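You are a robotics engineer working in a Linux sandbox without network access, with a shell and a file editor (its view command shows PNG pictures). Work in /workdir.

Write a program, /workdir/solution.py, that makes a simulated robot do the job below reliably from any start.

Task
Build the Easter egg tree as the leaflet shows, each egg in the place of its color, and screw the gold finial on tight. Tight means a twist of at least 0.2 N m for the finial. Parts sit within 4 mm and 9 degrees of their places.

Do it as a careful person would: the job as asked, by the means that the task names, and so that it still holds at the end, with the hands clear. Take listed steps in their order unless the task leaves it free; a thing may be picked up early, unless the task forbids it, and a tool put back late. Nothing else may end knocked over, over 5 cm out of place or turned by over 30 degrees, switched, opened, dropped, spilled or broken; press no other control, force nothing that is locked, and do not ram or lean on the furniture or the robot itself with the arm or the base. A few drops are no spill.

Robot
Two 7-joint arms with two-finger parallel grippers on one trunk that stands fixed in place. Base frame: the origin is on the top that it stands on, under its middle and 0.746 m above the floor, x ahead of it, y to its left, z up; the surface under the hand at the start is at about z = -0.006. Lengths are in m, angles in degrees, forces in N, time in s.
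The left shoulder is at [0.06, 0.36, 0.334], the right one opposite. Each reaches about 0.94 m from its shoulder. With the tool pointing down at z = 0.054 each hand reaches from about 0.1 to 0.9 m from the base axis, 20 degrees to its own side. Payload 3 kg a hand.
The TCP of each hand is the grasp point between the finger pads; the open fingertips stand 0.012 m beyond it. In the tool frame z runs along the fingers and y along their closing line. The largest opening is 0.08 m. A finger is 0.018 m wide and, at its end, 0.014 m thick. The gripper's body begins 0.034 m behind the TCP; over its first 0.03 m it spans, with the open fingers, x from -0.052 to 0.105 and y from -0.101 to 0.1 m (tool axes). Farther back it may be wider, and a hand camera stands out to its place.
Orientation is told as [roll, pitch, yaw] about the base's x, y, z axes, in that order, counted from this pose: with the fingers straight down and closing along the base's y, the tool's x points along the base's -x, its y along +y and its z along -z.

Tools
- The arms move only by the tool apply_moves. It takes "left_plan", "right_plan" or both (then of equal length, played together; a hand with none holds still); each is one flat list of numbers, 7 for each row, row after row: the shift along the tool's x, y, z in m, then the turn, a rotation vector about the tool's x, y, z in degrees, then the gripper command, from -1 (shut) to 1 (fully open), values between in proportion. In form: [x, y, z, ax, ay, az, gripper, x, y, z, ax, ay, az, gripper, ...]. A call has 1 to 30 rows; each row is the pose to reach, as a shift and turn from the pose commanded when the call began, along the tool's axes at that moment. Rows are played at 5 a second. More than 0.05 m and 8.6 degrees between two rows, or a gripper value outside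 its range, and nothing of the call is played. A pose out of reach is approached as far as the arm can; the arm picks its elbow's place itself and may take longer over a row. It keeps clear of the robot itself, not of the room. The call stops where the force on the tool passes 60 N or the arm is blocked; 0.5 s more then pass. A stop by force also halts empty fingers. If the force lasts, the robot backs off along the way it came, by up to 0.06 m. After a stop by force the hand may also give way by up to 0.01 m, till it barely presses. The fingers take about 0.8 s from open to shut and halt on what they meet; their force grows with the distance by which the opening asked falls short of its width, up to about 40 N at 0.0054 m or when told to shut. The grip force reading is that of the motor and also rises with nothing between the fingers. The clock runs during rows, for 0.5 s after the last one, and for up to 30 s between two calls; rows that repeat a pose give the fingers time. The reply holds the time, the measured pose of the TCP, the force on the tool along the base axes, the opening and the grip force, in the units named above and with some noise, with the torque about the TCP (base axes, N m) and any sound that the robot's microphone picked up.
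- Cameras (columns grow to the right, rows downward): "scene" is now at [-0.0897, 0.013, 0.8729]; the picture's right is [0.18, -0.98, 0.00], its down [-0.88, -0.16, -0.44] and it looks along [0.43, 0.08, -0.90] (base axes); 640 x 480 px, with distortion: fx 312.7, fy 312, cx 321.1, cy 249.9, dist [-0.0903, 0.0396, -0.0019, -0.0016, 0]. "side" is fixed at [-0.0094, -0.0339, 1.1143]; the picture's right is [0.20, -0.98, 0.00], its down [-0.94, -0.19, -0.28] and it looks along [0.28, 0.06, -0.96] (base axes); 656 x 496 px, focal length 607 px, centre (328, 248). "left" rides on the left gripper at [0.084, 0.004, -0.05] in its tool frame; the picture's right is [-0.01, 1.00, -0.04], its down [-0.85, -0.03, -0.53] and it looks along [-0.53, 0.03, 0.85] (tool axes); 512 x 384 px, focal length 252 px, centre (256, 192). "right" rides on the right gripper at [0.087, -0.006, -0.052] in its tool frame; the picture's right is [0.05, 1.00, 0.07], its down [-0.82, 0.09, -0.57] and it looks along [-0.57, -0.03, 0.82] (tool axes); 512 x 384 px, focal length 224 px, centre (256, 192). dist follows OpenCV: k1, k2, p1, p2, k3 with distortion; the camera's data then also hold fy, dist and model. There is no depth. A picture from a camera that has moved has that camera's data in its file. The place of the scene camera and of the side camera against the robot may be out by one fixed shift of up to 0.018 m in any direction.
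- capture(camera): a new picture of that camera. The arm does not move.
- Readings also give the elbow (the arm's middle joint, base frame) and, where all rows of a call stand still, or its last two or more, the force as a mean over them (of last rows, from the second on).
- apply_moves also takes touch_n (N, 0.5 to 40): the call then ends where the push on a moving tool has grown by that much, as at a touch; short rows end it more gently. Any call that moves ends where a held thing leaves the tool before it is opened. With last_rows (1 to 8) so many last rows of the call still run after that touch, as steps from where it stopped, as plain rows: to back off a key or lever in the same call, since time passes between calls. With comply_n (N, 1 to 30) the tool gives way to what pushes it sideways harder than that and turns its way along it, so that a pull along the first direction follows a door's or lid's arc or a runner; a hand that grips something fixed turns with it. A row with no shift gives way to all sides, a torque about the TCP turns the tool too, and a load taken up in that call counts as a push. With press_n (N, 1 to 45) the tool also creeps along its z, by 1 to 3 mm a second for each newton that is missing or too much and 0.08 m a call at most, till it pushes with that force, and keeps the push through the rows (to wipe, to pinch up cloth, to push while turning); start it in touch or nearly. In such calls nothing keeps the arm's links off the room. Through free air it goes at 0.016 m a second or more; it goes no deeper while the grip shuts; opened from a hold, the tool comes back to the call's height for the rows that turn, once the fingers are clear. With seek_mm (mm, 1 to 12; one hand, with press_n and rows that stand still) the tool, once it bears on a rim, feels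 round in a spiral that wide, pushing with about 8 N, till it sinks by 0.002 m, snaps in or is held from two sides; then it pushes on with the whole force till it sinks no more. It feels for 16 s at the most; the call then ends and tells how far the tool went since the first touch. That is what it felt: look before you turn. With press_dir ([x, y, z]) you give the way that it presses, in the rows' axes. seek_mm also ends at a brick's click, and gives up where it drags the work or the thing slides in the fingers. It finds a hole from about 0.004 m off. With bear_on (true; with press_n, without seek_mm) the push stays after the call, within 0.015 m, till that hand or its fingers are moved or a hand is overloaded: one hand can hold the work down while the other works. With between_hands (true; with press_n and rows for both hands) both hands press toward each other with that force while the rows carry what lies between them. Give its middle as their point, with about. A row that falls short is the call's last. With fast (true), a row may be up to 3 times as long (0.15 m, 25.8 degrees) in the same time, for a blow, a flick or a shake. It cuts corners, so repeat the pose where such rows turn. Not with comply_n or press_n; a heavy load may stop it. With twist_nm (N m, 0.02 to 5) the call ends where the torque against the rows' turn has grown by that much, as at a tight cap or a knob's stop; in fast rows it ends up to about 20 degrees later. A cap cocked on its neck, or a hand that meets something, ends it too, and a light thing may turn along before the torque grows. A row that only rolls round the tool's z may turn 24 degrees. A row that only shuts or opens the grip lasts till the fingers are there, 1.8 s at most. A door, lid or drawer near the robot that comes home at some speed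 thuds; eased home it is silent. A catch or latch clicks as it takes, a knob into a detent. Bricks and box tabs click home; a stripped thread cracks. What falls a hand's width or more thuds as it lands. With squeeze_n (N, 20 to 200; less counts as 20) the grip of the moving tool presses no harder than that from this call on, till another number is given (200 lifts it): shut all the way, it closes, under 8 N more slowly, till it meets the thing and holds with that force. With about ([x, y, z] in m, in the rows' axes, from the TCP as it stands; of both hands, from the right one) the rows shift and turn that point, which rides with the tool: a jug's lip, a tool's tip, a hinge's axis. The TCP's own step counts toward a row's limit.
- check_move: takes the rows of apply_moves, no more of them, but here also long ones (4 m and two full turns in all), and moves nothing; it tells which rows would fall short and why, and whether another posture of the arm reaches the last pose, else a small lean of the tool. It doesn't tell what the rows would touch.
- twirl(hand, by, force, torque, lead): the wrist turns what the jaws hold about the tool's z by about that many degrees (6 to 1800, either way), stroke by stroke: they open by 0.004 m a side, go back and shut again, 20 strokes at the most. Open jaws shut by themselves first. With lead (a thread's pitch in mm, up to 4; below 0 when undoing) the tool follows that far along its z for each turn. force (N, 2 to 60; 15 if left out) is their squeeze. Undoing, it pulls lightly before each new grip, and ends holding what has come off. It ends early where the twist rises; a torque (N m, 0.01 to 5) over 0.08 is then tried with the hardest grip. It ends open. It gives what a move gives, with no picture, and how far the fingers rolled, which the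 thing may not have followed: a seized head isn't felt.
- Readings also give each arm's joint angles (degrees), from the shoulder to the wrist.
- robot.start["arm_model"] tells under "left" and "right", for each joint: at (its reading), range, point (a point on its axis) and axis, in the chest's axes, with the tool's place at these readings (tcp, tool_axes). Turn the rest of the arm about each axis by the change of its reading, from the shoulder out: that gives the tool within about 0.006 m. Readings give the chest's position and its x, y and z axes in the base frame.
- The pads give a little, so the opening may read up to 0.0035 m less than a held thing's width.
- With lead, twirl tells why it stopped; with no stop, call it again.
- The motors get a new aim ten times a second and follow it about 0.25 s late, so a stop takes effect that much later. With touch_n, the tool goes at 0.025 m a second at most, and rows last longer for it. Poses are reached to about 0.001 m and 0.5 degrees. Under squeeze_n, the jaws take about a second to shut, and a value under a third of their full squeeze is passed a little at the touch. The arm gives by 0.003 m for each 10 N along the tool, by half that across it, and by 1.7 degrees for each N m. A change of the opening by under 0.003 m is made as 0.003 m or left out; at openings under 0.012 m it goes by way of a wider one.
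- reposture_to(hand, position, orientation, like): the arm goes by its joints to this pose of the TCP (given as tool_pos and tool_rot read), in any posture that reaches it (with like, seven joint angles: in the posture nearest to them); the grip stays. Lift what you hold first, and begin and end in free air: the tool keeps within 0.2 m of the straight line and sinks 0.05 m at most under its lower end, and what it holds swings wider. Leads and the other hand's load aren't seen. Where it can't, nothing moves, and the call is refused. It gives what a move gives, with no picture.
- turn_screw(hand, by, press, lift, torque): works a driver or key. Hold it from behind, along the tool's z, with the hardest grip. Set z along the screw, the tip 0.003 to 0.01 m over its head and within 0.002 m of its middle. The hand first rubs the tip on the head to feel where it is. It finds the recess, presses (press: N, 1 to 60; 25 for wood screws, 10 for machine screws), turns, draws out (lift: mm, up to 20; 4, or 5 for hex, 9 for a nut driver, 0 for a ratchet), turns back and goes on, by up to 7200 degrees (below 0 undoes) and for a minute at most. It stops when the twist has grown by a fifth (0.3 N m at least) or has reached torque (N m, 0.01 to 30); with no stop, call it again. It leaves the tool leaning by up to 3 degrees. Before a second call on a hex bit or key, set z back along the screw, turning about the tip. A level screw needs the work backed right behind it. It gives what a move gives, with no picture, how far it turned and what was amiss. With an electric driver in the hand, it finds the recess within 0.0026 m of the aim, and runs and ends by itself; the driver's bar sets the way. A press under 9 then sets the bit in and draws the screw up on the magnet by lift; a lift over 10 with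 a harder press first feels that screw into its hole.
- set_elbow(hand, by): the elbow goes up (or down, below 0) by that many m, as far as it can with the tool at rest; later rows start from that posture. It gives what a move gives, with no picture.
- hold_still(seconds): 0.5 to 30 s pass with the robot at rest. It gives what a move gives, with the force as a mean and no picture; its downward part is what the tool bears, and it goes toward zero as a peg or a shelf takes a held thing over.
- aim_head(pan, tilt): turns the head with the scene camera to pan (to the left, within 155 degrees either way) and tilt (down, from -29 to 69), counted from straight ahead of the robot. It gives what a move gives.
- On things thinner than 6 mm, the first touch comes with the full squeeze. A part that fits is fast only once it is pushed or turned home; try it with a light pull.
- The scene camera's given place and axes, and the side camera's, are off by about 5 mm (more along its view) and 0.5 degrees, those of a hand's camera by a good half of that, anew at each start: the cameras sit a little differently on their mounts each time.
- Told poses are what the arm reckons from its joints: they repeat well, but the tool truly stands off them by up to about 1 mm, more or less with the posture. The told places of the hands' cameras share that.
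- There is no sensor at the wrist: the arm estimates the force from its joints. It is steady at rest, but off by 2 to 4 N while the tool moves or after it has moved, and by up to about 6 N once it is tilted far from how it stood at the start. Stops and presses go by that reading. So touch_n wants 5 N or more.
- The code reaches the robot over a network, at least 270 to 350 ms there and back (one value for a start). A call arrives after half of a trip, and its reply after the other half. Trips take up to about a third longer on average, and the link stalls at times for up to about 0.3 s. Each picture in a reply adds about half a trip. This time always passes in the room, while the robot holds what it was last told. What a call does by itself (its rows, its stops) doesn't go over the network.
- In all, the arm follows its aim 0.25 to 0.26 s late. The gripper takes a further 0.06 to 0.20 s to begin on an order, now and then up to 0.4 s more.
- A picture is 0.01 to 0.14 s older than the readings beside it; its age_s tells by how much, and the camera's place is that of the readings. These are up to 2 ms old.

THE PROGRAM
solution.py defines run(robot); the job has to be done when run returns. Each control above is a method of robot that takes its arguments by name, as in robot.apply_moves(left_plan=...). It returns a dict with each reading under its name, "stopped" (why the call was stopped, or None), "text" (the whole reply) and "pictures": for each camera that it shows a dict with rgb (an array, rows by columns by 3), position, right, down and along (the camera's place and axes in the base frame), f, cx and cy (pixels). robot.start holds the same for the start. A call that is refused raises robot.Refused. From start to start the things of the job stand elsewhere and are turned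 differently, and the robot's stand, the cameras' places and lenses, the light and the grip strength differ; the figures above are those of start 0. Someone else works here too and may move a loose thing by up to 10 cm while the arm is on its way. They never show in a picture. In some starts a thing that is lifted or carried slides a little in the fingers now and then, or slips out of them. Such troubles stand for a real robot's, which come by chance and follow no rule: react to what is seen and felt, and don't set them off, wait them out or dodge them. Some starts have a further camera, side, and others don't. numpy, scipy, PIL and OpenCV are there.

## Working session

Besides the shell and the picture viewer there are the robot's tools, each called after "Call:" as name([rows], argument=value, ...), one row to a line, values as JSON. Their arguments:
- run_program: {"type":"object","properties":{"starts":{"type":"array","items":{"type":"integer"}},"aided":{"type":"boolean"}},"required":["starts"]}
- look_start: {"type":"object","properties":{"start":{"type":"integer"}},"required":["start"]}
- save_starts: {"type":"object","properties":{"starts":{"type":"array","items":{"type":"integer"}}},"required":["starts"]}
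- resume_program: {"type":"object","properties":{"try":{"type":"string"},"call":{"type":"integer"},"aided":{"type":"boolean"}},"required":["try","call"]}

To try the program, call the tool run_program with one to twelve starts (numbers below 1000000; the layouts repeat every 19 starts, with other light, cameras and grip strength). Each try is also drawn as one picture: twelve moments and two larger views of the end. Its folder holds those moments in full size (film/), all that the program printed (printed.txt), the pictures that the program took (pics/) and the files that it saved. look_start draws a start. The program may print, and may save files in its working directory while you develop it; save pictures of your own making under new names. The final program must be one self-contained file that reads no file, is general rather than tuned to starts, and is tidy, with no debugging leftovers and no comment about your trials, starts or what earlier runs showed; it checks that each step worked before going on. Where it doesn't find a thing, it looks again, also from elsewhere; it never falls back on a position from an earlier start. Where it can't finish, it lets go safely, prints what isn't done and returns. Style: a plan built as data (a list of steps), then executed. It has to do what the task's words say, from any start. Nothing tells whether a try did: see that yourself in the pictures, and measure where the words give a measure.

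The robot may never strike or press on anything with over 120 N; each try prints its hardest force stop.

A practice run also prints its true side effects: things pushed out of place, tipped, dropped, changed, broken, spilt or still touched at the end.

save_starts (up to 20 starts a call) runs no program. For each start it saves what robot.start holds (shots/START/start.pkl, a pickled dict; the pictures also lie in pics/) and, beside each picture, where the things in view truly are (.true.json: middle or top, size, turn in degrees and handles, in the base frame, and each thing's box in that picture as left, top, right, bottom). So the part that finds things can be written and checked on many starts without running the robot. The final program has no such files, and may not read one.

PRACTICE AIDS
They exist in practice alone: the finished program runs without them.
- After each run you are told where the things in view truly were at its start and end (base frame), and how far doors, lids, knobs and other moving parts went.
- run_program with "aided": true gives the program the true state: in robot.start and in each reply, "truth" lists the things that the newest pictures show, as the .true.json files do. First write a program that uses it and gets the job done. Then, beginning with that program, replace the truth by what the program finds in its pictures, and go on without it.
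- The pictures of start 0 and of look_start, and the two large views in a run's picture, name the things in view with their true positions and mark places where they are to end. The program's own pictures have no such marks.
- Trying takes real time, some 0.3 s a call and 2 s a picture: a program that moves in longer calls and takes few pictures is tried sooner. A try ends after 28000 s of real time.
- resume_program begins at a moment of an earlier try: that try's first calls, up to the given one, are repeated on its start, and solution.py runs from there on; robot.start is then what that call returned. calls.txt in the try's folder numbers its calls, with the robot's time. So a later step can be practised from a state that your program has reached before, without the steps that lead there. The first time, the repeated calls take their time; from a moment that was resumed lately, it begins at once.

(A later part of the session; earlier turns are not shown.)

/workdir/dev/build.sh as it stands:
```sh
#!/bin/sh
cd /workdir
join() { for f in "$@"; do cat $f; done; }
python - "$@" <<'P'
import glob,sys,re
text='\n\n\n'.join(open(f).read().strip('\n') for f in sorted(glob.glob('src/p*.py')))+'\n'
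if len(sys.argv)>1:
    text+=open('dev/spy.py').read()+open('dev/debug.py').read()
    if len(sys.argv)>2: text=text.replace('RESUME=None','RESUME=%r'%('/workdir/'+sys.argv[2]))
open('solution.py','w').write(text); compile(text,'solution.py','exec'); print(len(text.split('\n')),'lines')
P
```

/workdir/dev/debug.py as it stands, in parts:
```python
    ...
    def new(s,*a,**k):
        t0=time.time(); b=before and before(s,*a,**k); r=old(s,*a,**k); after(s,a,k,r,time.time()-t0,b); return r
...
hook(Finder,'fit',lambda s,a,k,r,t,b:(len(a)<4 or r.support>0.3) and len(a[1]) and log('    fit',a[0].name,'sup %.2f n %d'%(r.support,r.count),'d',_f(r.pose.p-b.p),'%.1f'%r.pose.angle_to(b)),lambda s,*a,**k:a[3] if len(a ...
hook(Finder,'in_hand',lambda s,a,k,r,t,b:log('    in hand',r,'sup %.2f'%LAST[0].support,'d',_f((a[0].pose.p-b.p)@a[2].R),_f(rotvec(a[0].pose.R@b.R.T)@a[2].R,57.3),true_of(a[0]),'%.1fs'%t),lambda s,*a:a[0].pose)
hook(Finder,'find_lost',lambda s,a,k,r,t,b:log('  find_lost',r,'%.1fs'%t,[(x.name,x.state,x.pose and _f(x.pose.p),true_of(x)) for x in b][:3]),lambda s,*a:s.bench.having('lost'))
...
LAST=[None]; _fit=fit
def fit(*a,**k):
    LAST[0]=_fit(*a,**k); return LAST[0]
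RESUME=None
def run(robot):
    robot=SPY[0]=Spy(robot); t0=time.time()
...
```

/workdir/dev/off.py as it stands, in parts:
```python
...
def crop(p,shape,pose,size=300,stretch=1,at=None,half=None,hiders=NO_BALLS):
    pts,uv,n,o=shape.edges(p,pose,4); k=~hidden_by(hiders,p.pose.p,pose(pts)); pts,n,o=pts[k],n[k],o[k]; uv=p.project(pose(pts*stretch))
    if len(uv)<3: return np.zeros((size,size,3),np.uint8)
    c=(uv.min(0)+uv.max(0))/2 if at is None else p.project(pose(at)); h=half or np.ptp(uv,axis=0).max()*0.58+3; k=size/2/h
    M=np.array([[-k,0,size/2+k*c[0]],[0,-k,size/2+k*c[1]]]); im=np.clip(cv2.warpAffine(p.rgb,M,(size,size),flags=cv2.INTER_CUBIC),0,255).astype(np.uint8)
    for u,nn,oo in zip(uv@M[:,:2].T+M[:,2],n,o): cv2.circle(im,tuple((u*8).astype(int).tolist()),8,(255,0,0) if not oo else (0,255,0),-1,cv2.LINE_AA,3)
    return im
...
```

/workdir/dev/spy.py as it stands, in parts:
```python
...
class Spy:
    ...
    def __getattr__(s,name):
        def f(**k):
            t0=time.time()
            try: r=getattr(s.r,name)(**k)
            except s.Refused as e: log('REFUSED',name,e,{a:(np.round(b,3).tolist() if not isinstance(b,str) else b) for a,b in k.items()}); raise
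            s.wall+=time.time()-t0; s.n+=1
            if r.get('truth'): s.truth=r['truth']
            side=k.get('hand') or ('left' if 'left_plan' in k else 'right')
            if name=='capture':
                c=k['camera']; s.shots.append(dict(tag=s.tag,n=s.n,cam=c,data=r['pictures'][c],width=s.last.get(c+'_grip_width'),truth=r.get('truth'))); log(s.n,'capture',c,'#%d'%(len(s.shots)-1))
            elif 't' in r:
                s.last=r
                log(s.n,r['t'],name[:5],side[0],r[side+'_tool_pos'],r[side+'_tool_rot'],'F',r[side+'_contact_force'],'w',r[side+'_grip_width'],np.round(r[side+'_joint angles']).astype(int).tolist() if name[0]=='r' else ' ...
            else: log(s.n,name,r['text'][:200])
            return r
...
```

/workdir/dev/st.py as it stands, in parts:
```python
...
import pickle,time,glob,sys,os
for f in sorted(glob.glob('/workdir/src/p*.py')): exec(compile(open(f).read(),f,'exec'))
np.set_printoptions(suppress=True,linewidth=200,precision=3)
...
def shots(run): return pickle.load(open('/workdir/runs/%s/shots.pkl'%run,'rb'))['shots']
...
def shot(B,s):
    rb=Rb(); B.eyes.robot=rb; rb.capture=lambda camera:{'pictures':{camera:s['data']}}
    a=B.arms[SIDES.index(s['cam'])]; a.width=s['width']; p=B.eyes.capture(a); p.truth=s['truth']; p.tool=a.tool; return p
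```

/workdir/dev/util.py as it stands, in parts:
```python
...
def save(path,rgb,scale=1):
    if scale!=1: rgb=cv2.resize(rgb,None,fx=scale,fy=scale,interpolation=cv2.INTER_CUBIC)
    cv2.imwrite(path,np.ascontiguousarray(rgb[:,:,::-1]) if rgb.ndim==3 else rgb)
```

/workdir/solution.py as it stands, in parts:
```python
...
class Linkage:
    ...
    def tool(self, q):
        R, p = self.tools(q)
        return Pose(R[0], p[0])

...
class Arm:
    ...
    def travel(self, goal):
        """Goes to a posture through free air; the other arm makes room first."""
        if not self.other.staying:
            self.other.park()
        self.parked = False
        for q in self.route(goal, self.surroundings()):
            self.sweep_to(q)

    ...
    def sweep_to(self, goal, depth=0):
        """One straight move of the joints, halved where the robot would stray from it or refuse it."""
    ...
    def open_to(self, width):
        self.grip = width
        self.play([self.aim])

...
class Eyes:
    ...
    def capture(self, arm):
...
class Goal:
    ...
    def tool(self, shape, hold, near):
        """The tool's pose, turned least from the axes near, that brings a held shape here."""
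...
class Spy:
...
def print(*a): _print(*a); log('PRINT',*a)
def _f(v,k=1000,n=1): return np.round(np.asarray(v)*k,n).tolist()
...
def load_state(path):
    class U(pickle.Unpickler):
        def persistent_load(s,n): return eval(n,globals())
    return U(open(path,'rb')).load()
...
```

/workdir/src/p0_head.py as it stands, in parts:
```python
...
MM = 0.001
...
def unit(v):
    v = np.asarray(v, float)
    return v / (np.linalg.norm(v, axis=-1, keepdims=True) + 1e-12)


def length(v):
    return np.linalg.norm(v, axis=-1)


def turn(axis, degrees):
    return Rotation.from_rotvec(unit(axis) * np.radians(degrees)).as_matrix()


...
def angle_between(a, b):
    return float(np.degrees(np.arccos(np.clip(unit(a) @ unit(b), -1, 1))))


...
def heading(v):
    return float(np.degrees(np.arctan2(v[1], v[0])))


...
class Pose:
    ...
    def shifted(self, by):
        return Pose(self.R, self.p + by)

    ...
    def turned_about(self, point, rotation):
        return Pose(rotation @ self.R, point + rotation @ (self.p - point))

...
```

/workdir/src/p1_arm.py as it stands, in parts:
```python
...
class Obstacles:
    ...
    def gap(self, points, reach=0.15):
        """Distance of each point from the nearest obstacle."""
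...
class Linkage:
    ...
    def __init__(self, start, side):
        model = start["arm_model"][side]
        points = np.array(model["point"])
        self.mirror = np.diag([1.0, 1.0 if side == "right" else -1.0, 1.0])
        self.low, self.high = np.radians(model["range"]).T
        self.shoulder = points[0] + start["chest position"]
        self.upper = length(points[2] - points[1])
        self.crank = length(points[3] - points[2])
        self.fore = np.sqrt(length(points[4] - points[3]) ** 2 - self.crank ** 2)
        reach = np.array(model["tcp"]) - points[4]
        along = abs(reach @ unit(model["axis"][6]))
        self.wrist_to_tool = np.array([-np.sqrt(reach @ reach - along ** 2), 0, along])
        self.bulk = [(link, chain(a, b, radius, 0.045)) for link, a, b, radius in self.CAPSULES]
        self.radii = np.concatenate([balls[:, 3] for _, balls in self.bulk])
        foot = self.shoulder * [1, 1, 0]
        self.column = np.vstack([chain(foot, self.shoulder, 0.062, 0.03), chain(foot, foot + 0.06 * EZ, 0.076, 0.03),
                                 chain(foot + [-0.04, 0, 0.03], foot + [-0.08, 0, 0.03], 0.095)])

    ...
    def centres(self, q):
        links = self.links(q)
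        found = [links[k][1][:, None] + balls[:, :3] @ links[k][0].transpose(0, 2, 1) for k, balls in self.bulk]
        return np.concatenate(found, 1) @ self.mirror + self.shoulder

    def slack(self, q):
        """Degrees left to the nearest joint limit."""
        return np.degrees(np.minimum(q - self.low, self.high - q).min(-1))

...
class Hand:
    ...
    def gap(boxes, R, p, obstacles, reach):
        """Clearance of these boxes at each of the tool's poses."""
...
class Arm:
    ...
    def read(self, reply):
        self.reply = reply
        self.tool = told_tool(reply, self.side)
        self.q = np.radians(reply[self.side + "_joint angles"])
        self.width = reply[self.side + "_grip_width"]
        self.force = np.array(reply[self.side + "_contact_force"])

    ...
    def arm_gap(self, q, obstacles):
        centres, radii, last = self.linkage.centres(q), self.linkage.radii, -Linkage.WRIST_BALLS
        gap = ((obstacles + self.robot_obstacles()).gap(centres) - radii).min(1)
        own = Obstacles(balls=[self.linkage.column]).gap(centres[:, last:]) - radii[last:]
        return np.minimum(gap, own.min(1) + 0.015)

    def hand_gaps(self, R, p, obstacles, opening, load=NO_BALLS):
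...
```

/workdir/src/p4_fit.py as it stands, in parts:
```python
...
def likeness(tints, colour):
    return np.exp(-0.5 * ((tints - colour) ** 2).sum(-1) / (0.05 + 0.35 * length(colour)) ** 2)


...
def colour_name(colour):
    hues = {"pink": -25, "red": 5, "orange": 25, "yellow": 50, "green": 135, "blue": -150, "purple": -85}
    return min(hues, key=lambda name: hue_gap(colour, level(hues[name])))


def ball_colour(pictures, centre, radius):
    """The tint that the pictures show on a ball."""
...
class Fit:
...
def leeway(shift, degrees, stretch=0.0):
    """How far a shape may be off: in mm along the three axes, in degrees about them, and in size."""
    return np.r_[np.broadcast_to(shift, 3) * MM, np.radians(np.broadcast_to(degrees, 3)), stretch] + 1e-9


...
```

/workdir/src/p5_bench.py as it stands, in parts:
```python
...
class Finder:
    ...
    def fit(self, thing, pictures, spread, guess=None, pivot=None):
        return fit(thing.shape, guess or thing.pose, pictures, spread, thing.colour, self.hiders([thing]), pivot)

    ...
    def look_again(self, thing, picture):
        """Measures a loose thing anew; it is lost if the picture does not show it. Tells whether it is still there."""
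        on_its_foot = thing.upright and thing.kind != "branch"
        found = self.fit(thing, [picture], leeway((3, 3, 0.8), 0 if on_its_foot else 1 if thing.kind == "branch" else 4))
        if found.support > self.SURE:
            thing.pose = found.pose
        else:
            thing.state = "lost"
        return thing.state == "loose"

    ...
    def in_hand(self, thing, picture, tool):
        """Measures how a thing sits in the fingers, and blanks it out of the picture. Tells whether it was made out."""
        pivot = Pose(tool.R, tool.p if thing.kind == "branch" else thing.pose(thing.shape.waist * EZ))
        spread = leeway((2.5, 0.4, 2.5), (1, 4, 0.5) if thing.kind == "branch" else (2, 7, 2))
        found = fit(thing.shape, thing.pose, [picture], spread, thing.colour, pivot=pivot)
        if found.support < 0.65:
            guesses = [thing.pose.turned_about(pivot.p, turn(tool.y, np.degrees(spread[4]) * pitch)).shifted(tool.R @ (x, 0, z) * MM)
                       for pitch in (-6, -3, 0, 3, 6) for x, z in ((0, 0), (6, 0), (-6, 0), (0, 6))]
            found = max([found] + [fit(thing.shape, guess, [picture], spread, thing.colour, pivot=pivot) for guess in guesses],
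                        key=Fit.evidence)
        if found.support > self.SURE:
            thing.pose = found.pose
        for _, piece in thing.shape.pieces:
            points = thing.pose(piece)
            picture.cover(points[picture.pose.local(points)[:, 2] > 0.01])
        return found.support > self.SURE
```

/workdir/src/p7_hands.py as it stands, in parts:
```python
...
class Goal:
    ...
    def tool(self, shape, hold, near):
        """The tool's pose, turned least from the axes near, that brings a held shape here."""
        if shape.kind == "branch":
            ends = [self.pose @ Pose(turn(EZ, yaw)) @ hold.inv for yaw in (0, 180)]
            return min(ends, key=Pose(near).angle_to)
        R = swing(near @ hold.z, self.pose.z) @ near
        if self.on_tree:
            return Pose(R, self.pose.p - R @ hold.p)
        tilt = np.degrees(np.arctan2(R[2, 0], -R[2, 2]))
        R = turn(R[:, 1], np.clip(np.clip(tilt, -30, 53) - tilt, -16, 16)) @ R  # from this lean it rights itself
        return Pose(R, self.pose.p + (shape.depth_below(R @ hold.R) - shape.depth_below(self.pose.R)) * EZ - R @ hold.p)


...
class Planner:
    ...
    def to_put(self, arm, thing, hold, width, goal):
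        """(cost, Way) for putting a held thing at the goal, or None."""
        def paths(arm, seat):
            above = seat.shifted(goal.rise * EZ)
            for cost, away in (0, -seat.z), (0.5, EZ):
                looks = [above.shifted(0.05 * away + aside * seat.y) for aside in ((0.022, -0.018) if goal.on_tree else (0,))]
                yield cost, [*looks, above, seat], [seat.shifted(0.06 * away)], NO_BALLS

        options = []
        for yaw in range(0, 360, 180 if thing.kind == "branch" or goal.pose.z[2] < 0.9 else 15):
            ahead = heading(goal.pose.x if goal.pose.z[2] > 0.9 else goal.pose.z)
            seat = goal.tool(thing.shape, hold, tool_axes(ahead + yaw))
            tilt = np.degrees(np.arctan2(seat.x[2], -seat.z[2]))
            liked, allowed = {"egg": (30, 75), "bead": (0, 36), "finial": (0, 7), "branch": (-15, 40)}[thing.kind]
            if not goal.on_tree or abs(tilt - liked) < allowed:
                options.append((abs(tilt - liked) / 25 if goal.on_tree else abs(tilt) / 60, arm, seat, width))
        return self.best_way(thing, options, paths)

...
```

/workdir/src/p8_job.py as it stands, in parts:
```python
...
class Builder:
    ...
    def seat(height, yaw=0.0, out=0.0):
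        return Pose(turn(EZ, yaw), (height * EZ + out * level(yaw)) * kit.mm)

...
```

View /workdir/view/a.png

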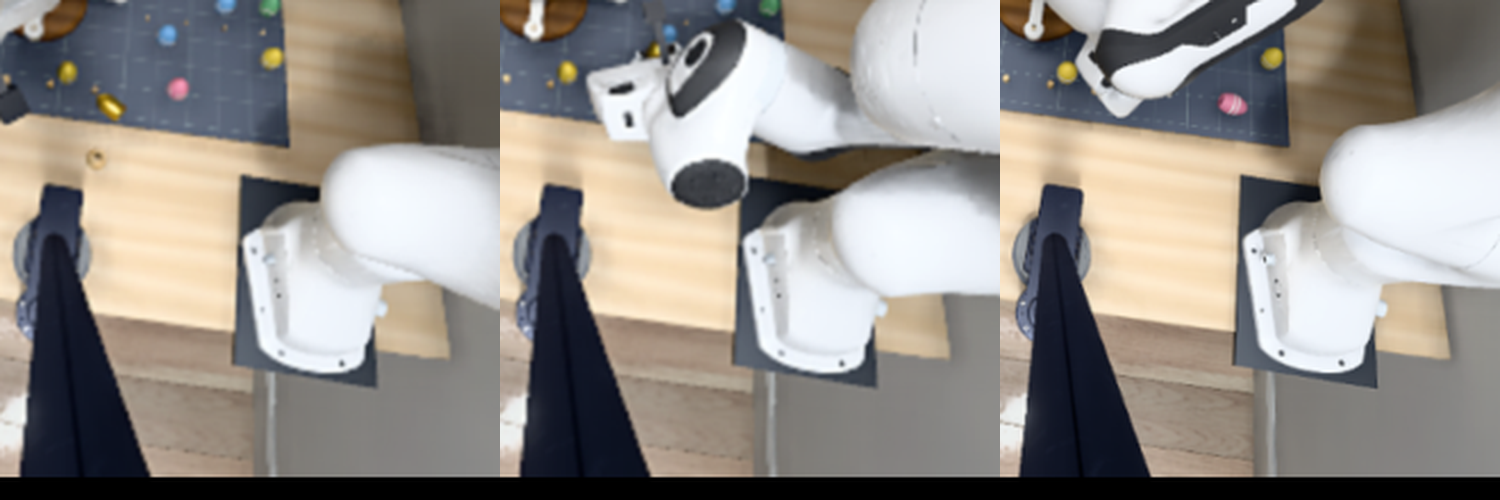

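```bash
cd /workdir && cat > dev/exp7.py <<'E'

def run(robot):
    B=load_state('/workdir/runs/021_start0/state_80.pkl'); robot=SPY[0]=Spy(robot)
    for o in [B,B.eyes,*B.arms]: o.robot=robot
    a=B.arms[1]
    def tell():
        robot.capture(camera='scene')
        print(_f(a.tool.p),'thud' in a.reply['text'],[(u['centre'],u['tilt']) for u in robot.truth if 'pink' in u['name']][:1])
    goal=np.radians([5,-16,32,145,-13,77,-94]); first=np.radians([-17,36,86,150,-46,68,-161])
    a.open_to(0.0437); a.travel(goal); tell()
    for q in np.linspace(goal,first,7)[1:]:
        a.sweep_to(q); tell()
    a.sweep_to(goal); tell()
    a.sweep_to(first); a.sweep_to(goal); tell()
E
dev/build.sh debug; cat dev/exp7.py >> solution.py
```

```text
2205 lines
```

Call:
resume_program(try="021_start0", call=80, aided=true)

```text
start 0: the program ran to its end; ended at 182 s after 22 calls; force stops 0; side effects: none; picture: runs/023_start0/film.png
truly, at the start (base frame, m): longest branch middle [0.361, 0.333, 0.024], turned 86.0 degrees; spacer bead middle [0.472, -0.049, 0.016], turned -168.0 degrees; pink peg egg middle [0.499, 0.13, 0.024], turned 79.0 degrees; blue peg egg middle [0.437, -0.224, 0.024], turned -119.0 degrees; long branch middle [0.488, 0.333, 0.024], turned 80.0 degrees; spacer bead middle [0.218, 0.259, 0.016], turned -115.0 degrees; yellow peg egg middle [0.269, 0.018, 0.024], turned 102.0 degrees; green peg egg middle [0.446, -0.298, 0.024], turned 145.0 degrees; short branch middle [0.275, 0.324, 0.024], turned 80.0 degrees; spacer bead middle [0.17, 0.17, 0.008], turned 75.0 degrees; blue peg egg middle [0.36, -0.131, 0.024], turned -44.0 degrees; pink peg egg middle [0.572, -0.314, 0.009], turned 101.0 degrees; shortest branch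 middle [0.421, 0.334, 0.024], turned 102.0 degrees; spacer bead middle [0.144, -0.044, 0.008], turned 6.0 degrees; green peg egg middle [0.522, -0.203, 0.024], turned -56.0 degrees; yellow peg egg middle [0.348, -0.3, 0.024], turned -141.0 degrees
truly, at the end (base frame, m): longest branch middle [0.361, 0.333, 0.024], turned 86.0 degrees; spacer bead middle [0.472, -0.049, 0.016], turned -168.0 degrees; pink peg egg middle [0.271, -0.154, 0.024], turned -41.0 degrees; blue peg egg middle [0.437, -0.224, 0.024], turned -119.0 degrees; long branch middle [0.488, 0.333, 0.024], turned 80.0 degrees; spacer bead middle [0.218, 0.259, 0.016], turned -115.0 degrees; yellow peg egg middle [0.269, 0.018, 0.024], turned 102.0 degrees; green peg egg middle [0.446, -0.298, 0.024], turned 145.0 degrees; short branch middle [0.275, 0.324, 0.024], turned 80.0 degrees; spacer bead middle [0.17, 0.17, 0.008], turned 75.0 degrees; blue peg egg middle [0.36, -0.131, 0.024], turned -44.0 degrees; pink peg egg middle [0.572, -0.314, 0.009], turned 101.0 degrees; shortest branch middle [0.421, 0.334, 0.024], turned 102.0 degrees; spacer bead middle [0.144, -0.044, 0.008], turned 6.0 degrees; green peg egg middle [0.522, -0.203, 0.024], turned -56.0 degrees; yellow peg egg middle [0.348, -0.3, 0.024], turned -141.0 degrees
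[358.8, -207.3, 255.6] False [([0.271, -0.154, 0.024], 0)]
[341.6, -197.1, 205.0] False [([0.271, -0.154, 0.024], 0)]
[314.9, -181.3, 162.4] False [([0.271, -0.154, 0.024], 0)]
[282.0, -158.2, 129.4] False [([0.271, -0.154, 0.024], 0)]
[244.2, -129.8, 109.2] False [([0.271, -0.154, 0.024], 0)]
[204.2, -95.1, 103.8] False [([0.271, -0.154, 0.024], 0)]
[166.0, -56.0, 117.6] False [([0.271, -0.154, 0.024], 0)]
[358.3, -208.6, 256.0] False [([0.271, -0.154, 0.024], 0)]
[358.7, -208.3, 255.6] False [([0.271, -0.154, 0.024], 0)]
```

```bash
cd /workdir && sed -n '95,104p' runs/023_start0/calls.txt | tr '\n' ';'; echo; sed -n '343,346p' runs/021_start0/calls.txt | tr '\n' ';'; python - <<'E'
from dev.st import *
from dev.util import save
S=shots('021_start0'); B=load_state('021_start0/state_150.pkl')
from PIL import Image
W=Image.new('RGB',(1500,760))
for k,i in enumerate([46,47,61,39,40,36]):
    W.paste(Image.fromarray(S[i]['data']['rgb']).crop((6,4,506,384)),(500*(k%3),380*(k//3)))
W.save('view/a.png')
E
```

```text
95 171.4 s capture;96 172.8 s reposture_to;97 173.2 s capture;98 176.0 s reposture_to;99 176.3 s capture;100 179.1 s reposture_to;101 181.7 s reposture_to;102 182.1 s capture;
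343 685.2 s capture;344 687.4 s reposture_to;345 690.0 s reposture_to;346 693.2 s reposture_to;
```

View /workdir/view/a.png

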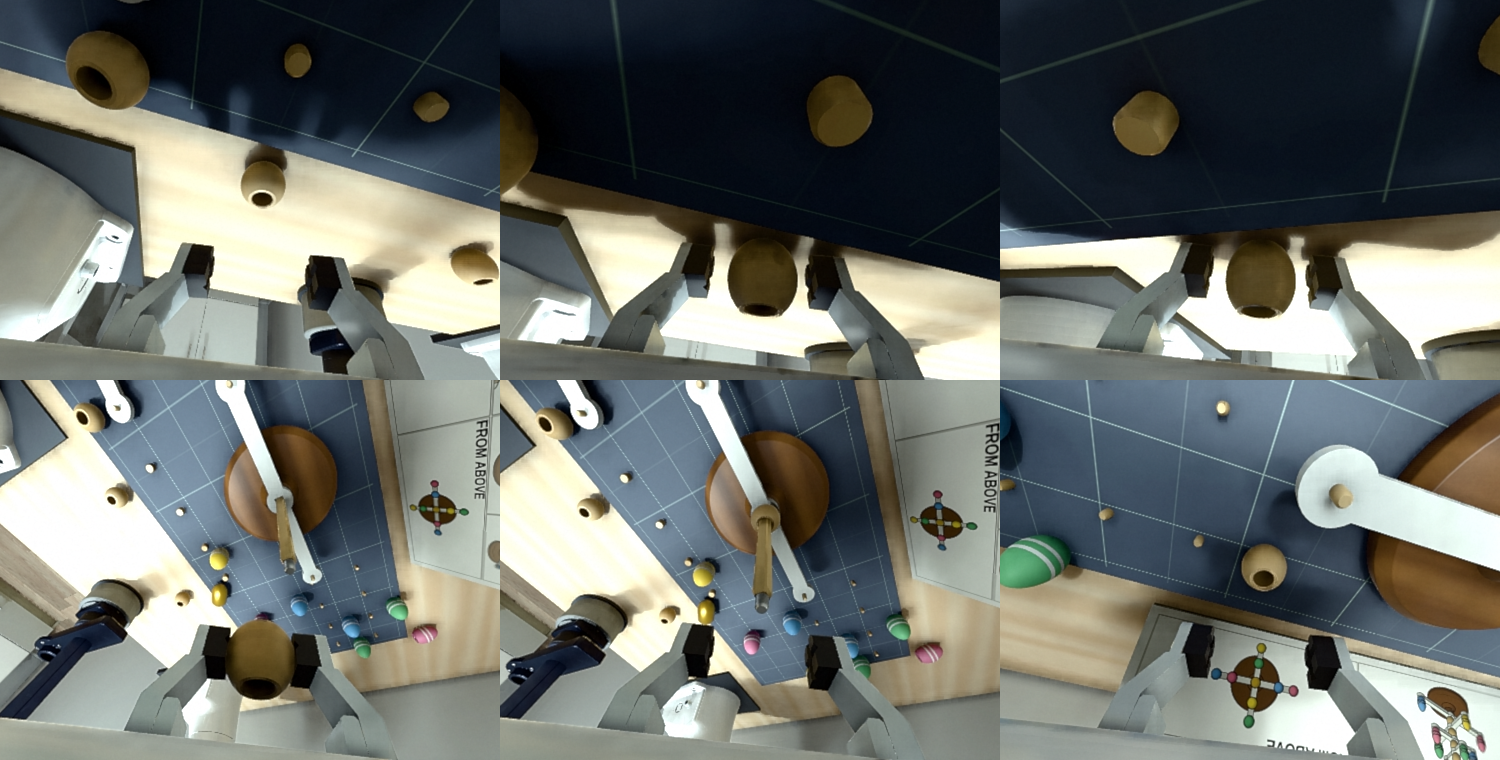

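```bash
cd /workdir && python - <<'E'
from dev.st import *
S=shots('021_start0'); B=load_state('021_start0/state_150.pkl')
for t in B.bench.things: print(t.name,round(length(t.colour),2),round(heading(t.colour)),end='; ')
print()
bead=min(B.bench.things,key=lambda t:length(t.pose.p-[0.17,0.17,0]))
for i in (46,47,61,65):
    p=shot(B,S[i]); c=ball_colour([p],bead.pose.p,0.015); print(i,length(c),heading(c),p.white,[fit(bead.shape,bead.pose,[p],leeway(2,0),col).support for col in (bead.colour,None,c)])
fin=[t for t in B.bench.things if t.kind=='finial'][0]
for i in (83,84):
    p=shot(B,S[i]); c=ball_colour([p],fin.pose.p,0.015); print(i,length(c),heading(c),[fit(fin.shape,fin.pose,[p],leeway(2,4),col).support for col in (fin.colour,None,c)])
E
grep "in hand" runs/021_start0/log.txt | cut -c5-150
```

```text
longest branch 0.0 0; bead 0.12 37; bead 0.1 36; bead 0.14 36; bead 0.1 37; long branch 0.0 0; short branch 0.0 0; shortest branch 0.0 0; finial 0.29 48; blue egg 0.19 -152; blue egg 0.19 -152; pink egg 0.15 -24; red egg 0.15 -27; green egg 0.14 141; green egg 0.14 141; yellow egg 0.23 50; yellow egg 0.25 50; 
46 0.16672787524482405 37.16010002919255 [250.799 264.092 250.327] [np.float64(0.6016761383113619), np.float64(0.8350879866234001), np.float64(0.7100605689065977)]
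47 0.27138471359196037 39.522872868014055 [250.799 264.092 250.327] [np.float64(0.37292765215321966), np.float64(0.7875419901625081), np.float64(0.6621715299704992)]
61 0.22034052607406004 39.177755461003386 [250.799 264.092 250.327] [np.float64(0.3789153255424855), np.float64(0.7685962165461604), np.float64(0.6481577795475487)]
65 0.2670013882641167 39.81804483828454 [250.799 264.092 250.327] [np.float64(0.35814051231153055), np.float64(0.7832626859245909), np.float64(0.6596366915302525)]
83 0.3550796351531457 45.69098629655103 [np.float64(0.7993425439703216), np.float64(0.8413291973545876), np.float64(0.799712243856638)]
84 0.36922653121751126 46.2502294202225 [np.float64(0.7065749271420058), np.float64(0.846940759970528), np.float64(0.6985471261833086)]
in hand True sup 0.84 d [0.0, -0.2, 0.1] [-0.3, -1.0, 0.0] ERR [0.9, -0.1, 0.6] tilt 1/1 0.0s
in hand True sup 0.22 d [-0.4, -0.8, -0.2] [0.1, -0.2, 0.3] ERR [0.3, 0.8, 0.4] tilt 0/0 yaw 91.5/91.0 0.4s
in hand True sup 0.18 d [-0.0, 0.0, 0.0] [-0.2, 0.0, 0.0] ERR [-0.2, 1.0, -0.3] tilt 0/0 yaw 91.6/91.0 0.4s
in hand True sup 0.17 d [-2.5, -0.4, 1.2] [0.2, -1.1, 0.8] ERR [-0.2, -0.5, 0.2] tilt 1/0 0.2s
in hand True sup 0.67 d [0.2, 0.0, -0.1] [-0.1, 0.1, -0.1] ERR [-1.1, -0.8, -0.3] tilt 1/0 0.0s
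in hand True sup 0.19 d [-0.5, -0.3, 0.2] [0.1, -0.1, 0.1] ERR [0.2, 0.1, 0.6] tilt 0/0 yaw -178.3/2.0 0.4s
in hand True sup 0.18 d [0.0, -0.3, -0.0] [0.1, 0.0, 0.1] ERR [-0.4, 0.2, 0.8] tilt 0/0 yaw -178.6/1.0 0.4s
in hand True sup 0.37 d [-0.3, -0.4, 0.6] [-0.3, -2.9, 0.9] ERR [-0.3, 0.4, -0.0] tilt 3/0 0.2s
in hand True sup 0.39 d [-0.1, 0.1, 0.1] [-0.1, 0.3, -0.1] ERR [-0.1, 1.1, -0.4] tilt 2/0 0.2s
in hand True sup 0.13 d [-1.0, -0.1, -0.2] [-0.0, -0.3, -0.2] ERR [-0.2, 0.9, 0.3] tilt 0/0 yaw -87.9/92.0 0.3s
in hand True sup 0.16 d [0.1, -0.1, -0.2] [0.1, 0.0, 0.0] ERR [-0.2, 0.7, -0.3] tilt 0/0 yaw -87.9/92.0 0.4s
in hand True sup 0.39 d [-0.2, -0.4, -0.1] [0.4, -2.4, -0.0] ERR [0.4, 0.6, 0.2] tilt 2/0 0.2s
in hand True sup 0.66 d [0.5, 0.0, -0.3] [-0.3, -0.0, 0.1] ERR [0.2, -0.4, 0.3] tilt 2/0 0.0s
in hand True sup 0.19 d [-0.9, -0.4, 0.0] [0.3, -0.1, 0.3] ERR [-1.2, 0.4, -0.0] tilt 0/0 yaw -178.7/-179.0 0.3s
in hand True sup 0.23 d [0.5, -0.1, -0.4] [0.1, 0.1, 0.1] ERR [-0.9, 0.5, 0.1] tilt 0/0 yaw -178.9/-179.0 0.3s
in hand True sup 0.24 d [-0.8, -0.2, 0.2] [0.1, -4.3, 0.5] ERR [0.7, 0.1, -0.0] tilt 4/0 0.3s
in hand True sup 0.28 d [-0.4, 0.1, 0.1] [-0.2, 3.3, 0.0] ERR [1.1, -0.4, -0.0] tilt 1/0 0.2s
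in hand True sup 0.39 d [-0.8, -0.3, -1.4] [0.3, -10.2, 0.7]  0.2s
in hand True sup 0.65 d [1.8, -0.2, 0.7] [0.0, 10.8, 0.2]  0.0s
in hand True sup 0.67 d [1.4, -0.1, -0.9] [-0.0, 1.6, -0.3]  0.0s
```

```bash
cd /workdir && cat > dev/ed.py <<'E'
import glob
def sub(old,new,count=1):
    hits=[f for f in sorted(glob.glob('/workdir/src/p*.py'))+['/workdir/dev/debug.py','/workdir/dev/spy.py'] if old in open(f).read()]
    assert len(hits)==1,(hits,old)
    t=open(hits[0]).read(); assert t.count(old)==count,(t.count(old),old)
    open(hits[0],'w').write(t.replace(old,new))
E
python - <<'E'
from dev.ed import sub
sub('''    return np.exp(-0.5 * ((tints - colour) ** 2).sum(-1) / (0.05 + 0.35 * length(colour)) ** 2)
''','''    """How well tints agree with a colour, which shade deepens and light bleaches."""
    depth = np.clip(tints @ unit(colour), 0.7 * length(colour), 2.5 * length(colour))
    return np.exp(-0.5 * ((tints - depth[..., None] * unit(colour)) ** 2).sum(-1) / (0.05 + 0.25 * depth) ** 2)
''')
sub('''{"pink": -25, "red": 5, "orange": 25, "yellow": 50,''','''{"pink": -20, "yellow": 50,''')
sub('''        own = Obstacles(balls=[self.linkage.column]).gap(centres[:, last:]) - radii[last:]
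        return np.minimum(gap, own.min(1) + 0.015)
''','''        own = Obstacles(balls=[self.linkage.column]).gap(centres[:, last:]) - radii[last:]
        return np.minimum.reduce([gap, own.min(1) + 0.015, self.linkage.fold_gap(centres)])
''')
sub('''    def slack(self, q):''','''    def fold_gap(self, centres):
        """Room between the shoulder and the forearm."""
        shoulder, forearm = self.owners == 0, self.owners >= 3
        apart = length(centres[:, shoulder, None] - centres[:, None, forearm])
        return (apart - self.radii[shoulder, None] - self.radii[forearm]).min((1, 2))

    def slack(self, q):''')
sub('''        foot = self.shoulder * [1, 1, 0]''','''        self.owners = np.concatenate([np.full(len(balls), link) for link, balls in self.bulk])
        foot = self.shoulder * [1, 1, 0]''')
sub('''        on_its_foot = thing.upright and thing.kind != "branch"
        found = self.fit(thing, [picture], leeway((3, 3, 0.8), 0 if on_its_foot else 1 if thing.kind == "branch" else 4))
''','''        degrees = 1 if thing.kind == "branch" else 0 if thing.upright else (0.7, 0.7, 3)
        found = self.fit(thing, [picture], leeway((3, 3, 0.8), degrees))
''')
sub('''        spread = leeway((2.5, 0.4, 2.5), (1, 4, 0.5) if thing.kind == "branch" else (2, 7, 2))
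        found = fit(thing.shape, thing.pose, [picture], spread, thing.colour, pivot=pivot)
        if found.support < 0.65:
            guesses = [thing.pose.turned_about(pivot.p, turn(tool.y, np.degrees(spread[4]) * pitch)).shifted(tool.R @ (x, 0, z) * MM)
                       for pitch in (-6, -3, 0, 3, 6) for x, z in ((0, 0), (6, 0), (-6, 0), (0, 6))]
            found = max([found] + [fit(thing.shape, guess, [picture], spread, thing.colour, pivot=pivot) for guess in guesses],
                        key=Fit.evidence)
''','''        found = fit(thing.shape, thing.pose, [picture], leeway((1, 0.3, 0.7), (0.4, 0.7, 0.4)), thing.colour, pivot=pivot)
        spread = leeway((2.5, 0.4, 2.5), (1, 4, 0.5) if thing.kind == "branch" else (2, 7, 2))
        guesses = [thing.pose.turned_about(pivot.p, turn(tool.y, np.degrees(spread[4]) * pitch)).shifted(tool.R @ (x, 0, z) * MM)
                   for pitch in (-6, -3, 0, 3, 6) for x, z in ((0, 0), (6, 0), (-6, 0), (0, 6))]
        slid = max((fit(thing.shape, guess, [picture], spread, thing.colour, pivot=pivot) for guess in guesses), key=Fit.evidence)
        if slid.support > found.support + 0.06:
            found = slid
''')
sub('''        R = turn(R[:, 1], np.clip(np.clip(tilt, -30, 53) - tilt, -16, 16)) @ R  # from this lean it rights itself
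''','''        R = turn(R[:, 1], np.clip(np.clip(tilt, -30, 56) - tilt, -14, 14)) @ R  # from this lean it rights itself
''')
sub('''                options.append((abs(tilt - liked) / 25 if goal.on_tree else abs(tilt) / 60, arm, seat, width))
''','''                lean = angle_between(seat.R @ hold.z, goal.pose.z)
                options.append((abs(tilt - liked) / 25 if goal.on_tree else abs(tilt) / 60 + lean / 10, arm, seat, width))
''')
sub("""'sup %.2f'%LAST[0].support,""","""'sup %.2f/%.2f'%(LAST[-21].support,max(f.support for f in LAST[-20:])),""")
sub("""    LAST[0]=_fit(*a,**k); return LAST[0]""","""    LAST.append(_fit(*a,**k)); del LAST[:-30]; return LAST[-1]""")
sub("""[l[:150].replace("the force on the tool changed by as much as was asked; the commanded pose now lies on the row's line, as far along as th",'touch') for""","""['touch' if 'changed by as much' in l else l[:150] for""")
E
grep -n "def likeness" -A5 src/p4_fit.py; grep -n "likeness" src/*.py; cat dev/t7.py
```

```text
9:def likeness(tints, colour):
10-    """How well tints agree with a colour, which shade deepens and light bleaches."""
11-    depth = np.clip(tints @ unit(colour), 0.7 * length(colour), 2.5 * length(colour))
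12-    return np.exp(-0.5 * ((tints - depth[..., None] * unit(colour)) ** 2).sum(-1) / (0.05 + 0.25 * depth) ** 2)
13-
14-
src/p4_fit.py:9:def likeness(tints, colour):
src/p4_fit.py:68:            alike = likeness(tint(colours[outline]), colour)
from dev.t1 import *
def setup(s,run=None):
    E,D,P=ready(s,run); B=E.bench; S=[p for p in P if p.tag!='close']
    for p in P: p.white=p.white.astype(np.float32)
    F=Finder(B,np.vstack([TRUNK]+[a.linkage.column for a in E.arms])-(0,0,0,0.01)); t=time.time()
    ok=F.measure_mat(S); t1=time.time(); lay=F.read_leaflet(S); t2=time.time(); K=B.kit
    print('start',s,ok,round(K.scale,4),[(y,[(colour_name(c),int(heading(c)),round(float(length(c)),2)) for c in cs]) for y,cs in lay])
    B.things=[Thing(n+' branch',sh,WHITE) for n,sh in zip(('longest','long','short','shortest'),K.branches)]+[Thing('spacer bead',K.bead,WOOD) for _ in range(4)]+[Thing('finial',K.finial,GOLD)]+[Thing(colour_name(c)+' peg egg',K.egg,c) for y,cs in lay for c in cs]
    B.surveyed=True; F.find_lost(S); print('   times %.1f %.1f %.1f'%(t1-t,t2-t1,time.time()-t2))
    return E,D,P,F
def compare(B,T):
    out=[]
    for t in B.things:
        if t.state=='lost': out.append('LOST '+t.name); continue
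        c=t.pose((0,0,(t.shape.top-t.shape.foot)/2)); U=[u for u in T if u['name']==t.name]
        if not U: out.append('%s tilt %d'%(t.name,angle_between(t.pose.z,EZ))); continue
        u=min(U,key=lambda u:length(c-u['centre'])); e=(c-u['centre'])*1000; dt=angle_between(t.pose.z,EZ)-u['tilt']%180
        out.append('%s(%.0f,%.0f,%.0f|%d)'%(t.name[:2] if length(e)<3 and abs(dt)<8 else 'BAD '+t.name,*e,dt))
    return ' '.join(out)
if __name__=='__main__':
    for s in map(int,sys.argv[1:]):
        E,D,P,F=setup(s); print('  ',compare(E.bench,truth(s)))
```

```bash
cd /workdir && (python -m dev.t7 0 1 2 3 > /tmp/a.txt 2>&1 & python -m dev.t7 4 5 6 8 > /tmp/b.txt 2>&1; wait); cat /tmp/a.txt /tmp/b.txt | grep -v "^start\|times" | cut -c1-420; dev/build.sh debug runs/021_start0/state_314.pkl
python - <<'E'
import re
t=open('/workdir/dev/debug.py').read()
if 'patch_state' not in t:
    t=t.replace("            for o in [B,B.eyes,*B.arms]: o.robot=robot\n","            for o in [B,B.eyes,*B.arms]: o.robot=robot\n            patch_state(B)\n")
    t=t.replace("RESUME=None\n","""def patch_state(B):
    for a in B.arms: a.linkage.owners=np.concatenate([np.full(len(balls), link) for link, balls in a.linkage.bulk])
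RESUME=None
""")
    open('/workdir/dev/debug.py','w').write(t)
E
dev/build.sh debug runs/021_start0/state_314.pkl
```

```text
   lo(0,-1,-0|0) lo(0,-0,-0|0) sh(0,-1,0|0) sh(0,-1,-0|0) sp(-0,-1,0|0) sp(1,0,0|0) sp(0,-1,0|0) sp(0,-1,0|0) finial tilt 89 bl(0,-0,0|0) pi(1,-0,0|0) gr(0,-0,0|0) ye(0,-0,1|0) pi(0,-1,1|0) bl(-0,-0,0|0) ye(1,-1,0|0) gr(1,-1,1|0)
   lo(1,-0,-0|0) lo(-0,0,0|0) sh(0,-0,-1|1) sh(0,-1,-0|0) sp(-0,-0,0|0) sp(-0,-1,0|0) sp(-0,0,1|0) sp(0,-0,-1|0) finial tilt 91 bl(-1,-0,0|0) pi(-0,-0,0|0) gr(-0,0,0|0) ye(-0,-0,-0|0) pi(-0,-1,1|0) bl(-1,-0,1|0) ye(-0,-0,0|0) gr(0,-1,-0|0)
   lo(0,0,1|0) lo(-0,0,1|0) sh(0,0,1|0) sh(-0,-0,1|1) sp(-0,0,0|0) sp(-0,1,-0|0) sp(1,-1,-0|0) sp(1,0,-0|0) finial tilt 89 bl(1,1,0|0) pi(0,1,0|0) gr(-0,-0,0|0) ye(-0,0,1|0) pi(1,-0,0|0) bl(-0,-0,1|0) ye(1,0,1|0) gr(-0,0,0|0)
   lo(1,-0,1|2) lo(0,0,1|0) sh(0,0,0|0) sh(0,-0,1|0) sp(0,-0,0|0) sp(0,0,1|0) sp(0,0,2|0) sp(0,-0,1|0) finial tilt 90 bl(1,-0,1|0) pi(0,0,2|0) gr(2,0,1|0) ye(-0,-1,1|0) pi(0,0,1|0) bl(0,1,1|0) ye(1,0,1|0) gr(1,-0,1|0)
   lo(1,-0,-1|0) lo(1,0,-1|0) sh(1,0,-1|1) sh(1,-0,-1|0) sp(1,-0,-1|0) sp(0,-0,-1|0) sp(0,-0,-1|0) sp(1,-1,1|0) finial tilt 90 bl(2,-0,1|0) pi(1,-0,1|0) gr(1,-1,0|0) ye(1,0,-0|0) pi(1,-1,0|0) bl(1,-0,0|0) ye(2,-1,1|0) gr(0,-0,-1|0)
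   lo(0,0,-0|1) lo(1,0,-0|0) sh(1,-0,-0|0) sh(1,-0,-0|0) sp(0,0,1|0) sp(0,-0,1|0) sp(-0,-0,-0|0) sp(0,0,-1|0) finial tilt 90 bl(0,-0,-0|0) pi(0,1,-0|0) gr(0,-1,-0|0) ye(0,-0,0|0) pi(0,0,1|0) bl(-0,0,0|0) ye(-0,0,0|0) gr(0,0,-0|0)
   lo(0,-0,-0|0) lo(-0,1,-0|0) sh(-0,1,0|1) sh(0,0,-0|0) sp(-0,1,0|0) sp(0,-0,0|0) sp(0,1,-0|0) sp(0,0,0|0) finial tilt 89 bl(1,0,-0|0) pi(-0,0,0|0) gr(0,0,-0|0) ye(-0,0,1|0) pi(-0,1,-0|0) bl(0,1,-0|0) ye(1,0,0|0) gr(0,0,-0|0)
   lo(1,0,2|0) lo(0,0,1|0) sh(2,0,1|0) sh(1,1,1|0) sp(0,0,1|0) sp(1,-0,1|0) sp(-0,1,1|0) sp(0,1,1|0) finial tilt 89 bl(1,1,1|0) pi(1,0,0|0) gr(1,-0,1|0) ye(1,0,-1|0) pi(0,1,0|0) bl(1,1,-0|0) ye(1,1,1|0) gr(1,0,-0|0)
2215 lines
2218 lines
```

Call:
resume_program(try="021_start0", call=314, aided=true)

```text
start 0: the program ran to its end; ended at 1058 s after 94 calls; force stops 0; side effects: none; picture: runs/024_start0/film.png
truly, at the start (base frame, m): longest branch middle [0.361, 0.333, 0.024], turned 86.0 degrees; spacer bead middle [0.472, -0.049, 0.016], turned -168.0 degrees; pink peg egg middle [0.499, 0.13, 0.024], turned 79.0 degrees; blue peg egg middle [0.437, -0.224, 0.024], turned -119.0 degrees; long branch middle [0.488, 0.333, 0.024], turned 80.0 degrees; spacer bead middle [0.218, 0.259, 0.016], turned -115.0 degrees; yellow peg egg middle [0.269, 0.018, 0.024], turned 102.0 degrees; green peg egg middle [0.446, -0.298, 0.024], turned 145.0 degrees; short branch middle [0.275, 0.324, 0.024], turned 80.0 degrees; spacer bead middle [0.17, 0.17, 0.008], turned 75.0 degrees; blue peg egg middle [0.36, -0.131, 0.024], turned -44.0 degrees; pink peg egg middle [0.572, -0.314, 0.009], turned 101.0 degrees; shortest branch middle [0.421, 0.334, 0.024], turned 102.0 degrees; spacer bead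 middle [0.144, -0.044, 0.008], turned 6.0 degrees; green peg egg middle [0.522, -0.203, 0.024], turned -56.0 degrees; yellow peg egg middle [0.348, -0.3, 0.024], turned -141.0 degrees
truly, at the end (base frame, m): longest branch middle [0.401, 0.08, 0.06], turned 91.0 degrees; spacer bead middle [0.402, 0.08, 0.074], turned 62.0 degrees; pink peg egg middle [0.271, -0.154, 0.024], turned -41.0 degrees; blue peg egg middle [0.437, -0.224, 0.024], turned -119.0 degrees; long branch middle [0.402, 0.081, 0.098], turned 1.0 degrees; spacer bead middle [0.402, 0.081, 0.112], turned 144.0 degrees; yellow peg egg middle [0.269, 0.018, 0.024], turned 102.0 degrees; green peg egg middle [0.446, -0.298, 0.024], turned 145.0 degrees; short branch middle [0.402, 0.081, 0.136], turned 91.0 degrees; spacer bead middle [0.402, 0.081, 0.15], turned 15.0 degrees; blue peg egg middle [0.36, -0.131, 0.024], turned -44.0 degrees; pink peg egg middle [0.572, -0.314, 0.009], turned 101.0 degrees; shortest branch middle [0.401, 0.081, 0.174], turned -180.0 degrees; spacer bead middle [0.401, 0.081, 0.188], turned 171.0 degrees; green peg egg middle [0.509, -0.297, 0.017], turned -2.0 degrees; yellow peg egg middle [0.348, -0.3, 0.024], turned -141.0 degrees
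To screw the finial on tight: the finial does not come tight.
To screw the finial on tight: the finial is out of the hands' reach.
To screw the finial on tight: the finial is out of the hands' reach.
To screw the finial on tight: the finial is out of the hands' reach.
To screw the finial on tight: the finial is out of the hands' reach.
To screw the finial on tight: the finial is out of the hands' reach.
Not done: screw the finial on tight; set the blue egg on the longest branch; set the pink egg on the longest branch; set the green egg on the long branch; set the yellow egg on the long branch; set the red egg on the short branch; set the blue egg on the short branch; set the yellow egg on the shortest branch; set the green egg on the shortest branch; look the tree over
wall 2344 robot 1231 calls 407
```

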